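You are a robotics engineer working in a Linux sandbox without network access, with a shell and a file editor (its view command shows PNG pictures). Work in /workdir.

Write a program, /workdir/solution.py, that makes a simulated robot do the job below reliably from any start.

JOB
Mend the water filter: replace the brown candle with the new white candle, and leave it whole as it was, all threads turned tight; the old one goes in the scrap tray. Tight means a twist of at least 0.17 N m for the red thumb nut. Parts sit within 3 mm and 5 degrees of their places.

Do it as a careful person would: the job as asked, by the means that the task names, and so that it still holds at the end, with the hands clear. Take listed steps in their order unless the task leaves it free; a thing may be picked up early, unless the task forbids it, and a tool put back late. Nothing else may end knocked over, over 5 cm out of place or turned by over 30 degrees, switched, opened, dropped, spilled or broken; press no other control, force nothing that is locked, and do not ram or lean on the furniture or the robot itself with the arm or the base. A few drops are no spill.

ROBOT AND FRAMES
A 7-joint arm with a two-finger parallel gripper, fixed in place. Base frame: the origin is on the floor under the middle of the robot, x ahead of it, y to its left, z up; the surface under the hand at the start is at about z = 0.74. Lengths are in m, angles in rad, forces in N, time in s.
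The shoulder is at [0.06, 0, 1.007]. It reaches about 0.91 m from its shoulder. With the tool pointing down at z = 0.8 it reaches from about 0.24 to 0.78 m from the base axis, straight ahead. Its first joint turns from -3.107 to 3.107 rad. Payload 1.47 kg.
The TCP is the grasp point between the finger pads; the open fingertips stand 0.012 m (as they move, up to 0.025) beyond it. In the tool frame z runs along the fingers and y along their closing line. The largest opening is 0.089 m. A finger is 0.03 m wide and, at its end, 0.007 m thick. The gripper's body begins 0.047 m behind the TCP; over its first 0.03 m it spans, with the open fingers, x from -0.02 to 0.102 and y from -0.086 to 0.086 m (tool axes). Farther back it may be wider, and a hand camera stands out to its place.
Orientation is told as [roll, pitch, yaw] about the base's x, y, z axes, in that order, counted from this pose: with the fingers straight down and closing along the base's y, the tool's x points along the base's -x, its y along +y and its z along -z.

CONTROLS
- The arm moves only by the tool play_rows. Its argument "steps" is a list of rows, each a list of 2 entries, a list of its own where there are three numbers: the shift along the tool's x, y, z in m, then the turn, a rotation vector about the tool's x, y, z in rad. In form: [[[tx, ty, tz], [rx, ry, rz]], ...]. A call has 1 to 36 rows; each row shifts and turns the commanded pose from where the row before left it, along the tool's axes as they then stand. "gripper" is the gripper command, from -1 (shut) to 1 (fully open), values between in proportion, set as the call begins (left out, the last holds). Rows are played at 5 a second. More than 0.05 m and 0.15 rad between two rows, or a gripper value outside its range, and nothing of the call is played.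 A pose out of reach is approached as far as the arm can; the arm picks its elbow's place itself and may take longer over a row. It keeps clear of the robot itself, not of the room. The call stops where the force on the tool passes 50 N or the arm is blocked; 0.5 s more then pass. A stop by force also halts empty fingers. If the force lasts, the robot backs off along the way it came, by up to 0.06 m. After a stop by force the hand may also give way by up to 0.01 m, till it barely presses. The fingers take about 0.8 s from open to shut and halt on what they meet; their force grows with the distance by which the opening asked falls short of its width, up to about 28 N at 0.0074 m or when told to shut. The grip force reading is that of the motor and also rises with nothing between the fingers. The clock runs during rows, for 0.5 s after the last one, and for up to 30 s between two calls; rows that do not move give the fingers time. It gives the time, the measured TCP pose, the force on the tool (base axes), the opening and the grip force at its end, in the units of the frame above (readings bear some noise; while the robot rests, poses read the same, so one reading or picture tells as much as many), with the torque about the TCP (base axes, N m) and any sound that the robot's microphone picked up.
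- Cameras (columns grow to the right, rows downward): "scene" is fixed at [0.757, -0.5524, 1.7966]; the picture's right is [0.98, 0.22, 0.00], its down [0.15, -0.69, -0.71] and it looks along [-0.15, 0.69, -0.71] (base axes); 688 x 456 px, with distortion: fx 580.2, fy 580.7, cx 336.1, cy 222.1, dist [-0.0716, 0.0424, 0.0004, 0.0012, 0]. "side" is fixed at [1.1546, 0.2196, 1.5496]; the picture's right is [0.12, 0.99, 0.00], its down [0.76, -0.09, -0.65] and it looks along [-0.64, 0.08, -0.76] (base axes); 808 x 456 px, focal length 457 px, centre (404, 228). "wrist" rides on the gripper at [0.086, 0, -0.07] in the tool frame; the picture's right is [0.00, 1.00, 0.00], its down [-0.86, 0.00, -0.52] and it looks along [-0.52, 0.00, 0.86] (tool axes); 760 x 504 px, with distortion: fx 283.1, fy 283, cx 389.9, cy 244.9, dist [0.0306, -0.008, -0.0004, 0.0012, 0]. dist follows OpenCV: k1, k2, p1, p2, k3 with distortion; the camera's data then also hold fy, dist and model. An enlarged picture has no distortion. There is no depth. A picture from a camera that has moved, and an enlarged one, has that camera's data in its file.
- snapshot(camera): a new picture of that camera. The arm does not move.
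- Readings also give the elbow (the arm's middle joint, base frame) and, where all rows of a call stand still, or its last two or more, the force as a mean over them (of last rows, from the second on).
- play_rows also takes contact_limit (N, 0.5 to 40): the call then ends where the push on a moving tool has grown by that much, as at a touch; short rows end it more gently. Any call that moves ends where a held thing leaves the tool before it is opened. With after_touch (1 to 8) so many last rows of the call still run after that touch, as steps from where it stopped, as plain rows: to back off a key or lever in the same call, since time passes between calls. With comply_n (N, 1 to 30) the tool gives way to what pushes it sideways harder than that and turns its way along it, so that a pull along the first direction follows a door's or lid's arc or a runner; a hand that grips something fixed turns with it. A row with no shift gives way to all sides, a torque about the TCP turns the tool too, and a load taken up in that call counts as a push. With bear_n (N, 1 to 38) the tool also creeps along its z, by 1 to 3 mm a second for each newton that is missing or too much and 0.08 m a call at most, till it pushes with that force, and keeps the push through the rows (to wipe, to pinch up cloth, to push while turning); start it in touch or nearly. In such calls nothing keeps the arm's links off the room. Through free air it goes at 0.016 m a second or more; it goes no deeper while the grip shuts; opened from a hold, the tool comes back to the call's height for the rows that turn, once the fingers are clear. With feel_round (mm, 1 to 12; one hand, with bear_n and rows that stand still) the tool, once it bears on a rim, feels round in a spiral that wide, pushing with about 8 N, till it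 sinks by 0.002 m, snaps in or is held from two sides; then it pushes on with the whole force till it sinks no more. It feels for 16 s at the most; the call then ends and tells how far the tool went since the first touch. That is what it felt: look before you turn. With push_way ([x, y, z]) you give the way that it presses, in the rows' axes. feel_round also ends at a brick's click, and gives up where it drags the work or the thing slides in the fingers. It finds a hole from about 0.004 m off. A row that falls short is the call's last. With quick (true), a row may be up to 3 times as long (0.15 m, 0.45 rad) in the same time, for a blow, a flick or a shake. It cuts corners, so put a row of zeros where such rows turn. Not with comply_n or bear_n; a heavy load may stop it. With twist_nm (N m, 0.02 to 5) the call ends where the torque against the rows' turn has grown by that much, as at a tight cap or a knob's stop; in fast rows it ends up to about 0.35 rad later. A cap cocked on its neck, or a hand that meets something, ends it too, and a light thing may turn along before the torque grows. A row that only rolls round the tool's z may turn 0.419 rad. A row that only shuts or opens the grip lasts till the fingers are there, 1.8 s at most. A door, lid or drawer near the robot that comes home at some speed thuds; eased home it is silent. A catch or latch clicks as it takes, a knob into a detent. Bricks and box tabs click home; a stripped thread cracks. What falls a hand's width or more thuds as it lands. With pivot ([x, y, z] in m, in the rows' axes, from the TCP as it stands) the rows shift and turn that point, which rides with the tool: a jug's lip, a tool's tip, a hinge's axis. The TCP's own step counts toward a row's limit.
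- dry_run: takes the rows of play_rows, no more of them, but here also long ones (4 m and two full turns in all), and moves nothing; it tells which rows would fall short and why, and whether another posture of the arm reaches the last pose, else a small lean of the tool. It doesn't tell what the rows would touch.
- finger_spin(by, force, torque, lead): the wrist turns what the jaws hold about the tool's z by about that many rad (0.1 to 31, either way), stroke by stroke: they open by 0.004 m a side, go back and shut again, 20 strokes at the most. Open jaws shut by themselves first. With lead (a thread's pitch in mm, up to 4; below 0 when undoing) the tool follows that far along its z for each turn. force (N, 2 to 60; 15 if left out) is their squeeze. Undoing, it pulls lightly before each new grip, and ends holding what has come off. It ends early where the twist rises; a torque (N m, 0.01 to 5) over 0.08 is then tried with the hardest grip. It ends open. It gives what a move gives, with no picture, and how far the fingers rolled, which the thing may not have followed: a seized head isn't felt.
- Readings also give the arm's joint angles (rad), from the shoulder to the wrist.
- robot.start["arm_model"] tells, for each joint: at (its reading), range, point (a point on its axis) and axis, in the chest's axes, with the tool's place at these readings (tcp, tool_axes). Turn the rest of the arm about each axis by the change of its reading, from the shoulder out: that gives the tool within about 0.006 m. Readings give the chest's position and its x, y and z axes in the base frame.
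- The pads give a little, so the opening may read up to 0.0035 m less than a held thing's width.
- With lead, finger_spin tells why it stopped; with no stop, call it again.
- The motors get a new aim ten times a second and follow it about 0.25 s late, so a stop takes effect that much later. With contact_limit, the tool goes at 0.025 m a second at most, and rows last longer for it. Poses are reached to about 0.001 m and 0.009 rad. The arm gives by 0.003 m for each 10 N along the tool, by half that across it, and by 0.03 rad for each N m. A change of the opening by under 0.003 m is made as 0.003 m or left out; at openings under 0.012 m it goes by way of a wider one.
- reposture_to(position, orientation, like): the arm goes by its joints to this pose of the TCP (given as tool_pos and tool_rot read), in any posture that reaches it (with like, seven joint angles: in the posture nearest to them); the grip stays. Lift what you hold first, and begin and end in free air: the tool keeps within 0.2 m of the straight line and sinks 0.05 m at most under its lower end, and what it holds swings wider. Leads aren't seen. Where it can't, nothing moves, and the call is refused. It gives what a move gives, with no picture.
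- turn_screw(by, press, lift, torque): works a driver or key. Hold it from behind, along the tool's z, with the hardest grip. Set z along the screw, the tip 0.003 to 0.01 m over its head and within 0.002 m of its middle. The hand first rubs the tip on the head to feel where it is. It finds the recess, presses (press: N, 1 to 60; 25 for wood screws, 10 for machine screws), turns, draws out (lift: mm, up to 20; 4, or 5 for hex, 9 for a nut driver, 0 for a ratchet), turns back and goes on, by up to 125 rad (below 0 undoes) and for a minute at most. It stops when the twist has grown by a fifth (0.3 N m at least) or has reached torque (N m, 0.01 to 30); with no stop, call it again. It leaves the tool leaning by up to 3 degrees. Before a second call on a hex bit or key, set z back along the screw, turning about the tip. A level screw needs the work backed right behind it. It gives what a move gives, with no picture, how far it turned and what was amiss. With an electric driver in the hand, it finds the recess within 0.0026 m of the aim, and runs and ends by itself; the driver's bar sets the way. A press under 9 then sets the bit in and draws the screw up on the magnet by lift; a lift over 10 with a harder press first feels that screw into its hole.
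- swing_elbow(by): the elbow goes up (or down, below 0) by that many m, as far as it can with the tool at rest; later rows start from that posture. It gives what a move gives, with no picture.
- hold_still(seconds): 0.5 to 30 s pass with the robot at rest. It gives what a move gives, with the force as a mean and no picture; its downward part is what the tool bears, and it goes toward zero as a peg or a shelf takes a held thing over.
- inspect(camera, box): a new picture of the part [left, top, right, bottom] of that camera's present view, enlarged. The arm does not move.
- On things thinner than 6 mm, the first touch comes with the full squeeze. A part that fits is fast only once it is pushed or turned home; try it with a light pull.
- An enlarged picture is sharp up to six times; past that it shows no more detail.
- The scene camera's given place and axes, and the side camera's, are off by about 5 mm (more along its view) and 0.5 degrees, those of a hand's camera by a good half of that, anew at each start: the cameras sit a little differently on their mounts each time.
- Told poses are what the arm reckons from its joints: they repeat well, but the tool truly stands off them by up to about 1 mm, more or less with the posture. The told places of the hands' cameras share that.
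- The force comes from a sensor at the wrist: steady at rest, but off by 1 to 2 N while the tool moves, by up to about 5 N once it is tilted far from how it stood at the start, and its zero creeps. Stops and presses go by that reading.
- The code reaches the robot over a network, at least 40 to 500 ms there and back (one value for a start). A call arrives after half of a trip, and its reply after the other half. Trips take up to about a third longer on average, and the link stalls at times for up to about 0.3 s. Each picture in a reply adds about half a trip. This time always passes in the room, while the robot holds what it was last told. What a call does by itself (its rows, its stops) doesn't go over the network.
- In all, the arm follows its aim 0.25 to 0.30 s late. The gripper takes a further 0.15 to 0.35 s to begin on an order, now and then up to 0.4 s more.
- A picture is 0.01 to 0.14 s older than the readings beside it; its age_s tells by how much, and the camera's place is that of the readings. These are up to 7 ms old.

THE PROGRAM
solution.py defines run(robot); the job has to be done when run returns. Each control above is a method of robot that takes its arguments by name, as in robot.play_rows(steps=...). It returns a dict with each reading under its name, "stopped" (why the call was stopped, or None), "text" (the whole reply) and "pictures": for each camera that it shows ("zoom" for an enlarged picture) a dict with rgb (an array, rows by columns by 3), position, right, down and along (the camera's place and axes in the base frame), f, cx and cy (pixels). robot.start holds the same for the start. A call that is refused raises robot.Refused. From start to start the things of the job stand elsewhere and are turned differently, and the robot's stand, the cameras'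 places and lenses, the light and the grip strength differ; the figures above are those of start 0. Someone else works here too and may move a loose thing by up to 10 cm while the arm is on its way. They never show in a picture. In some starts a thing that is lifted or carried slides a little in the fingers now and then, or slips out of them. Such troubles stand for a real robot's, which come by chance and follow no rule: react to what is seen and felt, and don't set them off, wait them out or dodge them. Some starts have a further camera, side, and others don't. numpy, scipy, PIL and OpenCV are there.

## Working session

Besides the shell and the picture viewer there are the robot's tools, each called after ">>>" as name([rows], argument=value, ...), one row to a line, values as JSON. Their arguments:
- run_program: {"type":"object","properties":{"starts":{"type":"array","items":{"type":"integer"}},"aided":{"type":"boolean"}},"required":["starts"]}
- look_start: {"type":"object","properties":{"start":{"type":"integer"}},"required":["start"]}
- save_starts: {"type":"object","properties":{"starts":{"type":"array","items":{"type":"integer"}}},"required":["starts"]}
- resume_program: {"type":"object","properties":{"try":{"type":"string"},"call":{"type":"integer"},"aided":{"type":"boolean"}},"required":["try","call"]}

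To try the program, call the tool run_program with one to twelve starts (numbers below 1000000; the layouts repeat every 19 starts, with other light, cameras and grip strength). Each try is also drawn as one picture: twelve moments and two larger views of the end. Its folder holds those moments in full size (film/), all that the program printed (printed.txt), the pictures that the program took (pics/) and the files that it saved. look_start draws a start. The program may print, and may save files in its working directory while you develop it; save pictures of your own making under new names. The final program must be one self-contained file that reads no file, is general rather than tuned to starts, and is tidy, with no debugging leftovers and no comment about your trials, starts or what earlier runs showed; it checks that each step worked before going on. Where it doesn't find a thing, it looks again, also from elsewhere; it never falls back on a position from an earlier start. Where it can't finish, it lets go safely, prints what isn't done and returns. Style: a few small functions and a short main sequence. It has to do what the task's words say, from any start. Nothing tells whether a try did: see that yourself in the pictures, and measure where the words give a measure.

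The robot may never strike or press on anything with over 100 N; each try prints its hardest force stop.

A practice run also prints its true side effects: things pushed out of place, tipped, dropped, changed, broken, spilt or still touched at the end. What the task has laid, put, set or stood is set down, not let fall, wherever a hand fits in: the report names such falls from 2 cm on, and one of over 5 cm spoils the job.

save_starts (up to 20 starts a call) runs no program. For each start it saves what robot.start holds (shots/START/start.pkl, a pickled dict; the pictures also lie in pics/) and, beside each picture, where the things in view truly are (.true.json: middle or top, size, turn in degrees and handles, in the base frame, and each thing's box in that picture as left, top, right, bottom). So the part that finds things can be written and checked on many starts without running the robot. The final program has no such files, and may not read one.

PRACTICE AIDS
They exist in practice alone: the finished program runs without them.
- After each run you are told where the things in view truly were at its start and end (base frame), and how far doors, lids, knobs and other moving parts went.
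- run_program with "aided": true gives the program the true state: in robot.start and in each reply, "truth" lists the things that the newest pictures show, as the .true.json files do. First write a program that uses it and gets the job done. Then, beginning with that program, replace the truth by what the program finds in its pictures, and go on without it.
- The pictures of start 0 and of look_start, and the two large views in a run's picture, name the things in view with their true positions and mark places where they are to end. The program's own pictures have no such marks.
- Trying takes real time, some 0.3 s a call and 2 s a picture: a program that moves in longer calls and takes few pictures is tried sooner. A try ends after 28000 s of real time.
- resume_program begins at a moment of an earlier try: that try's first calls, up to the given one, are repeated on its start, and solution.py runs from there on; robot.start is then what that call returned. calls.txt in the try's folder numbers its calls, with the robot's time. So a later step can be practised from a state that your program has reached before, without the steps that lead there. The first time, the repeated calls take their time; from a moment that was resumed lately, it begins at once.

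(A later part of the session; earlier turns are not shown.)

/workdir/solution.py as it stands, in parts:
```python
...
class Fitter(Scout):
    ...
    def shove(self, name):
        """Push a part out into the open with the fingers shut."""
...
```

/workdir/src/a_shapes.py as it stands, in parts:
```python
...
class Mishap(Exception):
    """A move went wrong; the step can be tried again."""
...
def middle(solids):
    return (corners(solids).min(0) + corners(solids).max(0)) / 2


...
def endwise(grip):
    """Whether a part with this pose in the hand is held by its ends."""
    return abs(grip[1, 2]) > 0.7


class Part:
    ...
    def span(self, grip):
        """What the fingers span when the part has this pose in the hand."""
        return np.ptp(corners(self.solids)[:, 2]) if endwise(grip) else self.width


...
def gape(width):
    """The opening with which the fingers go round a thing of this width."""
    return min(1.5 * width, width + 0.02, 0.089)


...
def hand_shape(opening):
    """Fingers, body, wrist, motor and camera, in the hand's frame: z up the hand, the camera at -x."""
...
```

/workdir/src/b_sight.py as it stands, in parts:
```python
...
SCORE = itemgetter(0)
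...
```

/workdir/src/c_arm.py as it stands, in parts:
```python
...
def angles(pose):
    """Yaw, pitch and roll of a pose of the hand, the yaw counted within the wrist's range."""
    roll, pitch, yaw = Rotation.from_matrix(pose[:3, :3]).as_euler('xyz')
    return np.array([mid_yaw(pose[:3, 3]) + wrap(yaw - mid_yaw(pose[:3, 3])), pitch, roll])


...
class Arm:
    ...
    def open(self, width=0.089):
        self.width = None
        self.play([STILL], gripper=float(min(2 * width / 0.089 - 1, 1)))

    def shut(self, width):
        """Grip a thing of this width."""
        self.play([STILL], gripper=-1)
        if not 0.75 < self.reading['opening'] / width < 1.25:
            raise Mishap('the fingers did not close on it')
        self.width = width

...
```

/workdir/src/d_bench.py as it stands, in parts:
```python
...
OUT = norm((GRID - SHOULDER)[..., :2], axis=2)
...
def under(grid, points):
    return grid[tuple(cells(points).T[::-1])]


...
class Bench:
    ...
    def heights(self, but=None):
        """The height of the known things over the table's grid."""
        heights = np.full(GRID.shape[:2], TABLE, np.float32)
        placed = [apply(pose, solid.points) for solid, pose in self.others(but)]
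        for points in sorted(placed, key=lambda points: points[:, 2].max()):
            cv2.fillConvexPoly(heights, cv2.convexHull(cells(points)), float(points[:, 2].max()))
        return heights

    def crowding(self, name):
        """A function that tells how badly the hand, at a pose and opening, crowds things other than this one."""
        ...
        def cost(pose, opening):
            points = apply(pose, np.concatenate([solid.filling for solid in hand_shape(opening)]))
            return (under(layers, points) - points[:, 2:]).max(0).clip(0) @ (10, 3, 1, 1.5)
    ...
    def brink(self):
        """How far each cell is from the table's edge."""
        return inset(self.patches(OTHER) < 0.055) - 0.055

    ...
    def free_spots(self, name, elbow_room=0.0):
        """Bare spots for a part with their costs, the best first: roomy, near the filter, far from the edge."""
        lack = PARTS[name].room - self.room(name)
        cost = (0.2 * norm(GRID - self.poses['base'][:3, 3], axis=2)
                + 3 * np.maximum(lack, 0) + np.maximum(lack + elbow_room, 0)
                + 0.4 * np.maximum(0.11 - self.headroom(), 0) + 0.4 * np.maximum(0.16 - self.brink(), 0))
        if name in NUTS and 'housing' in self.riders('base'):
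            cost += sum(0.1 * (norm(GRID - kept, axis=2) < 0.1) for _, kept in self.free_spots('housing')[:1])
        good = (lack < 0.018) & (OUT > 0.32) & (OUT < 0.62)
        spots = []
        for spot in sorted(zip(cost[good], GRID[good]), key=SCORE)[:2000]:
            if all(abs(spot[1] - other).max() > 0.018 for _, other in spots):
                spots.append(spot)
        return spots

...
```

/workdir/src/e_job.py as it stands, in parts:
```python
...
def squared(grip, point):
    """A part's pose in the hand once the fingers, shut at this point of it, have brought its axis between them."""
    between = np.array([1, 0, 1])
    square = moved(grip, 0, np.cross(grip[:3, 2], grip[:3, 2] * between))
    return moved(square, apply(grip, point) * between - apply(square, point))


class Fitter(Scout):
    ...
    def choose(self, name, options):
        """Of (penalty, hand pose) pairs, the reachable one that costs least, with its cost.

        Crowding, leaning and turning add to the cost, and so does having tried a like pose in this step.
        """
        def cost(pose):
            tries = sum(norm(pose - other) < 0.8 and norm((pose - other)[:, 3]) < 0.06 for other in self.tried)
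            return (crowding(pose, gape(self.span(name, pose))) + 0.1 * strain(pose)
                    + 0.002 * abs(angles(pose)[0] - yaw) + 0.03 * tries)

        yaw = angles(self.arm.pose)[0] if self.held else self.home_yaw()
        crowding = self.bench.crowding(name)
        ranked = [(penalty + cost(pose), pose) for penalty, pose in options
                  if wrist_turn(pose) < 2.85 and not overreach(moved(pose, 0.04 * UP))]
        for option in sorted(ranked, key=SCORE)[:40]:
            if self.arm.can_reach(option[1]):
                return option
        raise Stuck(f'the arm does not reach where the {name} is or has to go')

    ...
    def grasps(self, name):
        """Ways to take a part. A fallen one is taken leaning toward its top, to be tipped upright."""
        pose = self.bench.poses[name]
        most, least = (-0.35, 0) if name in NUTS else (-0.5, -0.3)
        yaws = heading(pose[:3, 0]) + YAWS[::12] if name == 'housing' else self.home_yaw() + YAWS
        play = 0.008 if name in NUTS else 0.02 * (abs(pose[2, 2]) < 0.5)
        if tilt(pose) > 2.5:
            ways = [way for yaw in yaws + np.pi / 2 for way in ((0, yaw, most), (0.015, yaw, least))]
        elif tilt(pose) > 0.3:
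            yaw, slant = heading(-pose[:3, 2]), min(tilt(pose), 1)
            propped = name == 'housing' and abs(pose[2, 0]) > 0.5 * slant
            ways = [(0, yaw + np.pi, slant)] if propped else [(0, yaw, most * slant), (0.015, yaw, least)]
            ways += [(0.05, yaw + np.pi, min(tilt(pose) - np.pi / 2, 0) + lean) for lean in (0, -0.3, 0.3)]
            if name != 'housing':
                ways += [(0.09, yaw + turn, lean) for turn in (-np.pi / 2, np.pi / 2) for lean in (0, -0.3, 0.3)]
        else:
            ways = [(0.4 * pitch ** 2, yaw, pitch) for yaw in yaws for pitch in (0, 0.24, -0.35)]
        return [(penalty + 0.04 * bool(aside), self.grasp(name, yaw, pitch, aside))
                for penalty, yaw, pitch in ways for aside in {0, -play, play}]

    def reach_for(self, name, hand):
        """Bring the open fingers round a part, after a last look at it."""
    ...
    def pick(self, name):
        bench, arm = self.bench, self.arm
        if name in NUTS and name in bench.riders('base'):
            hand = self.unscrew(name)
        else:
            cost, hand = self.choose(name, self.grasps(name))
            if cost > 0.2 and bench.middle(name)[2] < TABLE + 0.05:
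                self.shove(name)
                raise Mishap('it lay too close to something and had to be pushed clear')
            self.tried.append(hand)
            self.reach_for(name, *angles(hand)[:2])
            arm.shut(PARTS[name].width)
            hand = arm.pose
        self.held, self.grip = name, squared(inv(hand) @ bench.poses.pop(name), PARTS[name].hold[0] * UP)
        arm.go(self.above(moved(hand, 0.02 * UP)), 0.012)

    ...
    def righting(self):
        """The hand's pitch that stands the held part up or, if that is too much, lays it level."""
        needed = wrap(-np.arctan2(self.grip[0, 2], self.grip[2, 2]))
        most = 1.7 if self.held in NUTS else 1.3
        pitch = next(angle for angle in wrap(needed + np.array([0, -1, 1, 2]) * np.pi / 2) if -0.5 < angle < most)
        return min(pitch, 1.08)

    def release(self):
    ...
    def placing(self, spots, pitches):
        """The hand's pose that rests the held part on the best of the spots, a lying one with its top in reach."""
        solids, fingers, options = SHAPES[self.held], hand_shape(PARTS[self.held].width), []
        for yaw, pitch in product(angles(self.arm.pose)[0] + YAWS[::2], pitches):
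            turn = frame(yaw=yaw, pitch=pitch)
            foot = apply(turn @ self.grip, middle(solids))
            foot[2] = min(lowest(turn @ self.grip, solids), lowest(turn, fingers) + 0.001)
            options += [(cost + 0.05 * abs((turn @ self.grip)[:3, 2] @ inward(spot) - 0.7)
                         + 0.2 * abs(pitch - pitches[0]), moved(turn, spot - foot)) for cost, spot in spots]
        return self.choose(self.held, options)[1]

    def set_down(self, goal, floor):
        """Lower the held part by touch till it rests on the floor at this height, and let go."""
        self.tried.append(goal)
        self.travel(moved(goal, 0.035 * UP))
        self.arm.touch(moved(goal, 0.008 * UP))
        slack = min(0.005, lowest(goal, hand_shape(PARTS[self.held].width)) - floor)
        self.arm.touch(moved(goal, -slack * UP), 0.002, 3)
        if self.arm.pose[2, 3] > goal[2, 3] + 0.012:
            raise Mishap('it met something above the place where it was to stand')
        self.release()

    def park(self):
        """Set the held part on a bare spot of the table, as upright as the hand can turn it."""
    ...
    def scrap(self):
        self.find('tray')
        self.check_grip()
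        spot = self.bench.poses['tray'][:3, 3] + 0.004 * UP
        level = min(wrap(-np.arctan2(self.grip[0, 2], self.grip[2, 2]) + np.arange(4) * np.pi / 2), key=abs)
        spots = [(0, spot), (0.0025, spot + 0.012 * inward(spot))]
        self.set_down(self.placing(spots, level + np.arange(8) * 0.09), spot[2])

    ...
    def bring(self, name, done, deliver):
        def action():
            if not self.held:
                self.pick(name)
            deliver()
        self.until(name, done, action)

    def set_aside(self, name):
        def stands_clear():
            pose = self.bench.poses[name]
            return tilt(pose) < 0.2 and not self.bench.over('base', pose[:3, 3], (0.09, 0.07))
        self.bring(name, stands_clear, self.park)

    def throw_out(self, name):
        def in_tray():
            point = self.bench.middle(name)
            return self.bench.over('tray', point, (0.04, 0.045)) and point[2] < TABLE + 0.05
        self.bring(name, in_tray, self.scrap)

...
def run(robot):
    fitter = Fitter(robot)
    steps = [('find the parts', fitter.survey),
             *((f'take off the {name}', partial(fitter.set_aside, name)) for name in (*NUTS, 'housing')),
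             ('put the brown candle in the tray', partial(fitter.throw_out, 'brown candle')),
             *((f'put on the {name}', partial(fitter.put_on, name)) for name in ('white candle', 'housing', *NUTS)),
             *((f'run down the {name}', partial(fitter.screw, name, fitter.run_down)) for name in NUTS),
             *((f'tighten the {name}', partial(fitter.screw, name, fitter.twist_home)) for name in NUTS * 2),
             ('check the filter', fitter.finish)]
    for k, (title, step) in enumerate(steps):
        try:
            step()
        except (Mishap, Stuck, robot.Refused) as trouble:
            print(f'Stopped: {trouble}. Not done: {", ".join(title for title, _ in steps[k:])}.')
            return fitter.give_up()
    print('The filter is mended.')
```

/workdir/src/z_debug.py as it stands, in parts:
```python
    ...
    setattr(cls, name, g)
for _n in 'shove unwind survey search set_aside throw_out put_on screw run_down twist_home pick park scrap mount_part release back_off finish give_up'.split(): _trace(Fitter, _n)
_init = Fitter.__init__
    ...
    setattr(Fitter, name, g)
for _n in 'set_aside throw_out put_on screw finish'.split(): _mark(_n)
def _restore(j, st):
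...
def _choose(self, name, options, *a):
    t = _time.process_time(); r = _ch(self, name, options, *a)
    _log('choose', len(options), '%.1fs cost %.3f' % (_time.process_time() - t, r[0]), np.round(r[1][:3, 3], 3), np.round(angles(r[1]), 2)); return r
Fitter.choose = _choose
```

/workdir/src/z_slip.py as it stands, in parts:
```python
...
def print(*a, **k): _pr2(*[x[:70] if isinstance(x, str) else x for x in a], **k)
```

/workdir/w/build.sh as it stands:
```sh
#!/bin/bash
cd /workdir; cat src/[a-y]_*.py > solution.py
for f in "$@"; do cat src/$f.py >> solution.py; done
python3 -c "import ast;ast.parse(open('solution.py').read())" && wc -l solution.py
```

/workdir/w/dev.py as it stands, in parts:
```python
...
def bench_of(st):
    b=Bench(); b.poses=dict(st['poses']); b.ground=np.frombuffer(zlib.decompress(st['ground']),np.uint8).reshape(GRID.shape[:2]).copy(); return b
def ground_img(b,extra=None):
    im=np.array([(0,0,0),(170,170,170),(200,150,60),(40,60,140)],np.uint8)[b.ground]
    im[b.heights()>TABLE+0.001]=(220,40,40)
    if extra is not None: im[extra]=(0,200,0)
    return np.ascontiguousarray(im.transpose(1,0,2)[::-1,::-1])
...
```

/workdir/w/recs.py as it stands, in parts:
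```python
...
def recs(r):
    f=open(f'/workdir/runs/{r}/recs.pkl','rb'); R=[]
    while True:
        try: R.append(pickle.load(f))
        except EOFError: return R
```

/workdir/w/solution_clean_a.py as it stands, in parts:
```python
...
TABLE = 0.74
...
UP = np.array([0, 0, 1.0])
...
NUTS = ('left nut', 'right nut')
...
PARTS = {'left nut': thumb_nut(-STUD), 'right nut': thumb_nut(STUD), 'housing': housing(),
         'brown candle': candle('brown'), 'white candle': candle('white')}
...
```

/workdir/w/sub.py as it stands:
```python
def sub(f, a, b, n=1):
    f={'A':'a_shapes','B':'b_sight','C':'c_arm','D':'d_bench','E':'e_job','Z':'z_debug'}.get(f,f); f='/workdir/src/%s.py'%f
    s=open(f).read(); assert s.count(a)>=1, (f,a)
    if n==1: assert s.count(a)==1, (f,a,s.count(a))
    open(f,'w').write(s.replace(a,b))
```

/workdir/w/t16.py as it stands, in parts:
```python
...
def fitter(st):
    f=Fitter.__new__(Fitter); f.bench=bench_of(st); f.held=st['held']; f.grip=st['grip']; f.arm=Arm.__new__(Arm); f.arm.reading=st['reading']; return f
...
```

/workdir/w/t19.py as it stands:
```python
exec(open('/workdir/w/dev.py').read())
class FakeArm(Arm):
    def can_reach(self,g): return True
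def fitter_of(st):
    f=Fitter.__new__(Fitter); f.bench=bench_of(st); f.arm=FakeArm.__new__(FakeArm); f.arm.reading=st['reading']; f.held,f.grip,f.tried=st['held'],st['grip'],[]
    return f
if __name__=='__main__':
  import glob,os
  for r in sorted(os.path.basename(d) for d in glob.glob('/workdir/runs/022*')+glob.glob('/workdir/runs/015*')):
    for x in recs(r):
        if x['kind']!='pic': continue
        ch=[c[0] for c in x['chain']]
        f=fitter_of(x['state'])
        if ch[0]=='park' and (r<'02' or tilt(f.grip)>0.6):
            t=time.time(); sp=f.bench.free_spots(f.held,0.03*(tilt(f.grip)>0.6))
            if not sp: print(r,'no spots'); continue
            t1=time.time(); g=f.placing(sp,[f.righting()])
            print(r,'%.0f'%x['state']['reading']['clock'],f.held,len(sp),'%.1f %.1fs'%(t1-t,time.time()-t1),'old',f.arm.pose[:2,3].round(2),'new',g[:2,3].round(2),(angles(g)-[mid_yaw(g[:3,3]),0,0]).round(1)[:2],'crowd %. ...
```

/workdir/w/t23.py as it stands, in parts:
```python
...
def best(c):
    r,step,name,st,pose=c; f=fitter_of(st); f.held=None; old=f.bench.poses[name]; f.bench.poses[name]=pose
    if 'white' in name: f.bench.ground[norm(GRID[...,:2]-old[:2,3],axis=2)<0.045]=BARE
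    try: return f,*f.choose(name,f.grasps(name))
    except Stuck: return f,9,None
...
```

View /workdir/w/m.png

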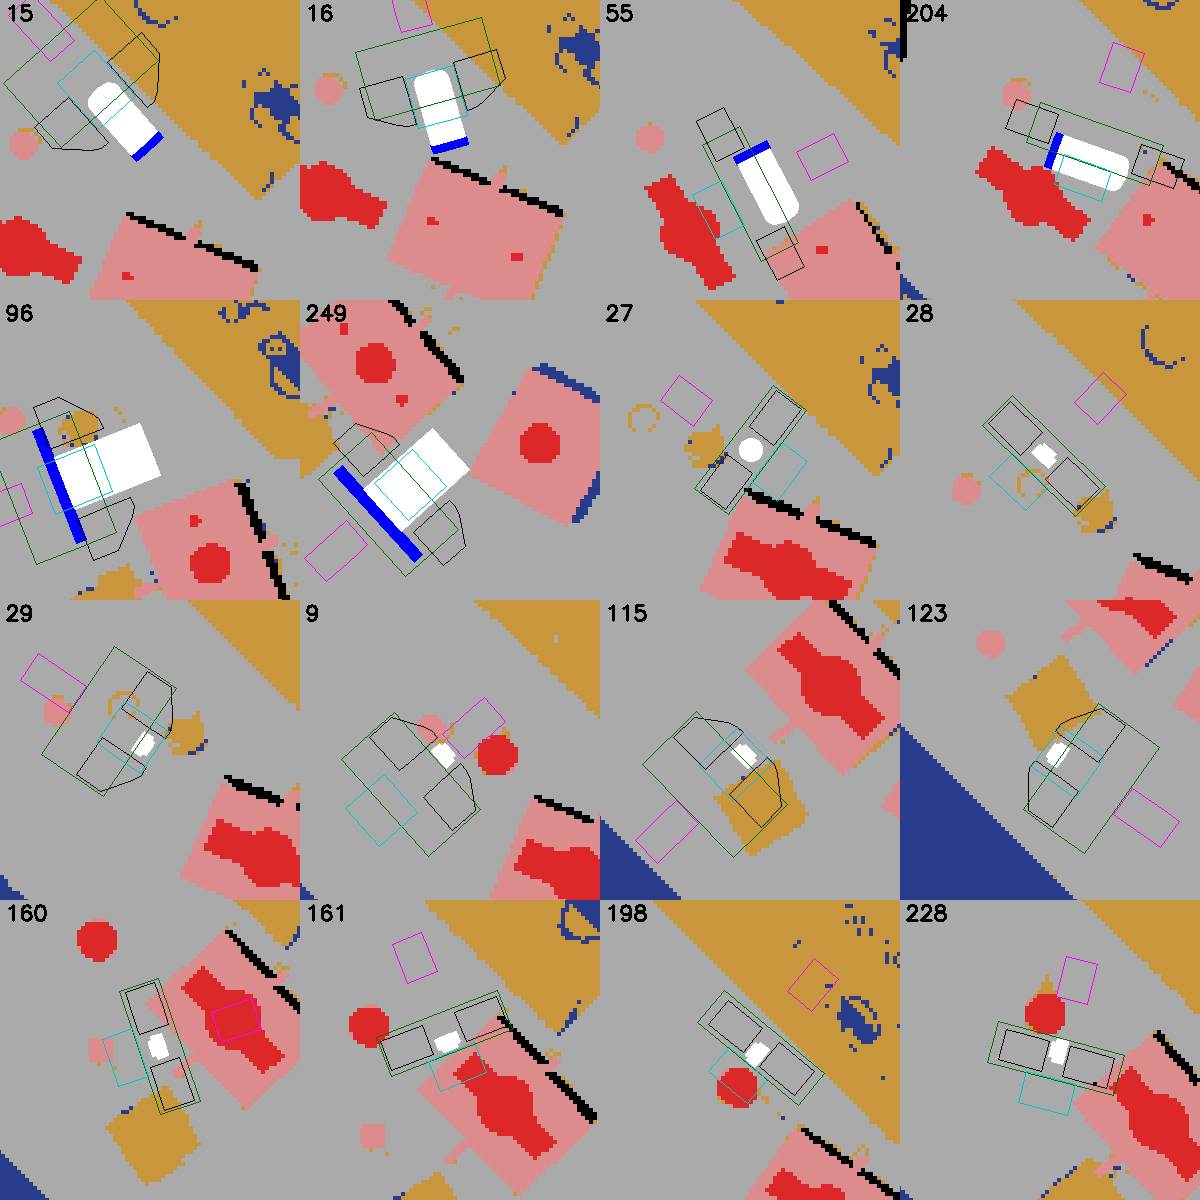

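```bash
cd /workdir; cat > /tmp/e2.py <<'EOF'
exec(open('/workdir/w/sub.py').read())
sub('A','return min(1.5 * width, width + 0.02, 0.089)','return min(0.009 + 1.2 * width, 0.089)')
sub('E','ways += [(0.09, yaw + turn','ways += [(0.06, yaw + turn')
sub('E','''            cost, hand = self.choose(name, self.grasps(name))
            if cost > 0.2 and bench.middle(name)[2] < TABLE + 0.05:
                self.shove(name)
                raise Mishap('it lay too close to something and had to be pushed clear')
            self.tried.append(hand)
            self.reach_for(name, *angles(hand)[:2])
            arm.shut(PARTS[name].width)
            hand = arm.pose
        self.held, self.grip = name, squared(inv(hand) @ bench.poses.pop(name), PARTS[name].hold[0] * UP)
''','''            hand = self.choose(name, self.grasps(name))
            self.reach_for(name, hand)
            arm.shut(self.span(name, hand))
            hand = arm.pose
        grip = inv(hand) @ bench.poses.pop(name)
        self.held, self.grip = name, grip if endwise(grip) else squared(grip, PARTS[name].hold[0] * UP)
''')
sub('E','''        """Of (penalty, hand pose) pairs, the reachable one that costs least, with its cost.
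''','''        """Of (penalty, hand pose) pairs, the reachable pose that costs least.
''')
sub('E','''        for option in sorted(ranked, key=SCORE)[:40]:
            if self.arm.can_reach(option[1]):
                return option
''','''        for _, pose in sorted(ranked, key=SCORE)[:40]:
            if self.arm.can_reach(pose):
                return pose
''')
sub('E','''            hand = self.choose(name, self.grasps(name))
''','''            hand = self.choose(name, self.grasps(name))
            self.tried.append(hand)
''')
sub('E','return self.choose(self.held, options)[1]','return self.choose(self.held, options)')
sub('E','''        return min(pitch, 1.08)
''','''        return 0.0 if endwise(self.grip) else min(pitch, 1.08)
''')
sub('E','''hand_shape(PARTS[self.held].width), []''','''hand_shape(self.arm.width), []''')
sub('E','''hand_shape(PARTS[self.held].width)) - floor''','''hand_shape(self.arm.width)) - floor''')
sub('E','''self.bring(name, in_tray, self.scrap)''','''self.bring(name, in_tray, lambda: self.park() if endwise(self.grip) else self.scrap())''')
sub('E','''    def set_aside(self, name):
''','''    def take_off(self, name):
        """Get a nut off the filter; one that has fallen may lie till there is more room round it."""
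        self.bring(name, lambda: self.bench.middle(name)[2] < TABLE + 0.06, self.park)

    def set_aside(self, name):
''')
sub('E','''             *((f'take off the {name}', partial(fitter.set_aside, name)) for name in (*NUTS, 'housing')),
             ('put the brown candle in the tray', partial(fitter.throw_out, 'brown candle')),
             *((f'put on the {name}', partial(fitter.put_on, name)) for name in ('white candle', 'housing', *NUTS)),
''','''             *((f'take off the {name}', partial(fitter.take_off, name)) for name in NUTS),
             ('take off the housing', partial(fitter.set_aside, 'housing')),
             ('put the brown candle in the tray', partial(fitter.throw_out, 'brown candle')),
             ('put on the white candle', partial(fitter.put_on, 'white candle')),
             *((f'stand the {name} ready', partial(fitter.set_aside, name)) for name in NUTS),
             *((f'put on the {name}', partial(fitter.put_on, name)) for name in ('housing', *NUTS)),
''')
sub('Z',"'shove unwind survey search set_aside","'unwind survey search take_off set_aside")
sub('Z',"for _n in 'set_aside throw_out","for _n in 'take_off set_aside throw_out")
sub('Z',"""'%.1fs cost %.3f' % (_time.process_time() - t, r[0]), np.round(r[1][:3, 3], 3), np.round(angles(r[1]), 2))""","""'%.1fs crowd %.3f' % (_time.process_time() - t, self.bench.crowding(name)(r, gape(self.span(name, r)))), np.round(r[:3, 3], 3), np.round(angles(r), 2), 'span %.3f' % self.span(name, r))""")
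EOF
python3 /tmp/e2.py; cat > w/t25.py <<'EOF'
exec(open('/workdir/w/t19.py').read().split("if __name__")[0])
import os
ims=[]
for r in sorted(os.path.basename(d) for d in glob.glob('/workdir/runs/%s*'%sys.argv[1]))[:10]:
    S=[x for x in recs(r) if x['kind']=='step' and x['step'][0]=='throw_out']
    if not S: continue
    b=bench_of(S[0]['state']); im=ground_img(b)
    im=np.array([(0,0,0),(170,170,170),(200,150,60),(40,60,140)],np.uint8)[b.ground]; h=b.heights()-TABLE
    im[h>0.001]=(220,140,140); im[h>0.05]=(220,40,40); im[abs(OUT-0.32)<0.002]=255; im[abs(OUT-0.62)<0.002]=255
    im=im[170:410,40:270][::-1]; ims.append(np.ascontiguousarray(im))
    br=b.brink(); print(r,{n:round(float(under(br,b.poses[n][:3,3])[0]),2) for n in PARTS})
ims+=[np.zeros_like(ims[0])]*(-len(ims)%5)
Image.fromarray(np.vstack([np.hstack(ims[k:k+5]) for k in range(0,len(ims),5)])).save('w/m.png')
EOF
python3 w/t25.py 025
```

```text
025_start108 {'left nut': 0.2, 'right nut': 0.16, 'housing': 0.13, 'brown candle': 0.2, 'white candle': 0.23}
025_start109 {'left nut': 0.17, 'right nut': 0.1, 'housing': 0.13, 'brown candle': 0.2, 'white candle': 0.22}
025_start110 {'left nut': 0.17, 'right nut': 0.1, 'housing': 0.12, 'brown candle': 0.21, 'white candle': 0.22}
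025_start111 {'left nut': 0.12, 'right nut': 0.16, 'housing': 0.17, 'brown candle': 0.25, 'white candle': 0.27}
025_start112 {'left nut': 0.14, 'right nut': 0.16, 'housing': 0.15, 'brown candle': 0.26, 'white candle': 0.22}
025_start113 {'left nut': 0.17, 'right nut': 0.21, 'housing': 0.15, 'brown candle': 0.22, 'white candle': 0.25}
025_start114 {'left nut': 0.13, 'right nut': 0.16, 'housing': 0.14, 'brown candle': 0.23, 'white candle': 0.23}
025_start115 {'left nut': 0.11, 'right nut': 0.19, 'housing': 0.12, 'brown candle': 0.17, 'white candle': 0.22}
025_start116 {'left nut': 0.14, 'right nut': 0.15, 'housing': 0.23, 'brown candle': 0.26, 'white candle': 0.19}
025_start117 {'left nut': 0.1, 'right nut': 0.12, 'housing': 0.17, 'brown candle': 0.21, 'white candle': 0.26}
```

View /workdir/w/m.png

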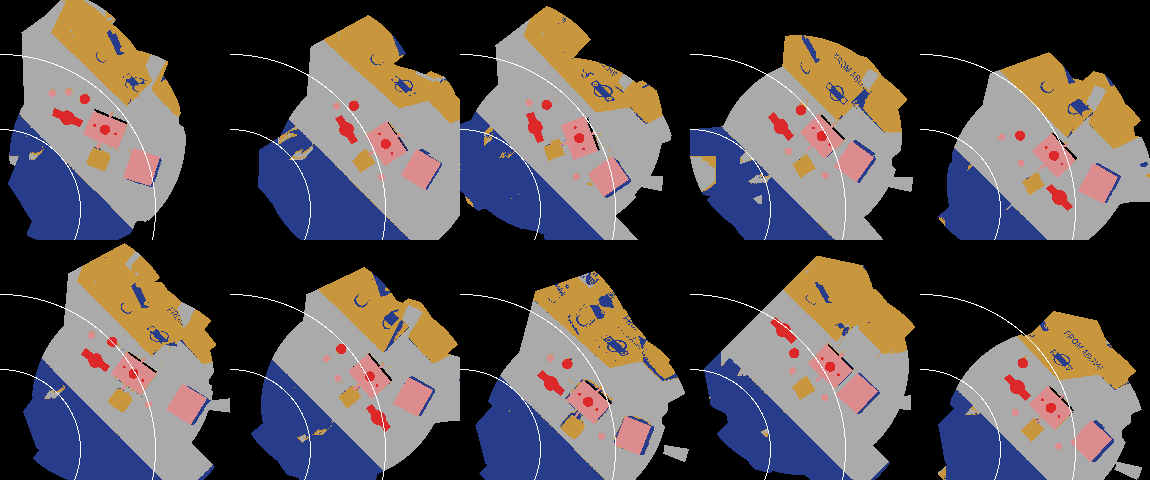

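```bash
cd /workdir; python3 - <<'EOF'
exec(open('/workdir/w/sub.py').read())
sub('D','0.4 * np.maximum(0.16 - self.brink(), 0))','0.9 * np.maximum(0.17 - self.brink(), 0))')
EOF
sed -i 's/f.choose(name,f.grasps(name))/f.choose(name,f.grasps(name))/; s/return f,\*f.choose/return f,0,f.choose/' w/t23.py; timeout 200 python3 w/t23.py | head -3; w/build.sh z_debug z_slip
```

```text
('put_on', 'candle', 1.6, '') 60 cost>.2: 0 overlap 17 [15, 16, 17, 19, 53, 55, 204, 205, 206, 246] cleared [15, 16, 17, 19, 53, 246, 291, 328, 367, 370]
('put_on', 'housing', 0.0, '') 14 cost>.2: 0 overlap 1 [372] cleared [372]
('put_on', 'housing', 1.6, '') 46 cost>.2: 0 overlap 5 [96, 249, 295, 334, 376] cleared [96, 249, 295, 334, 376]
1430 solution.py
```

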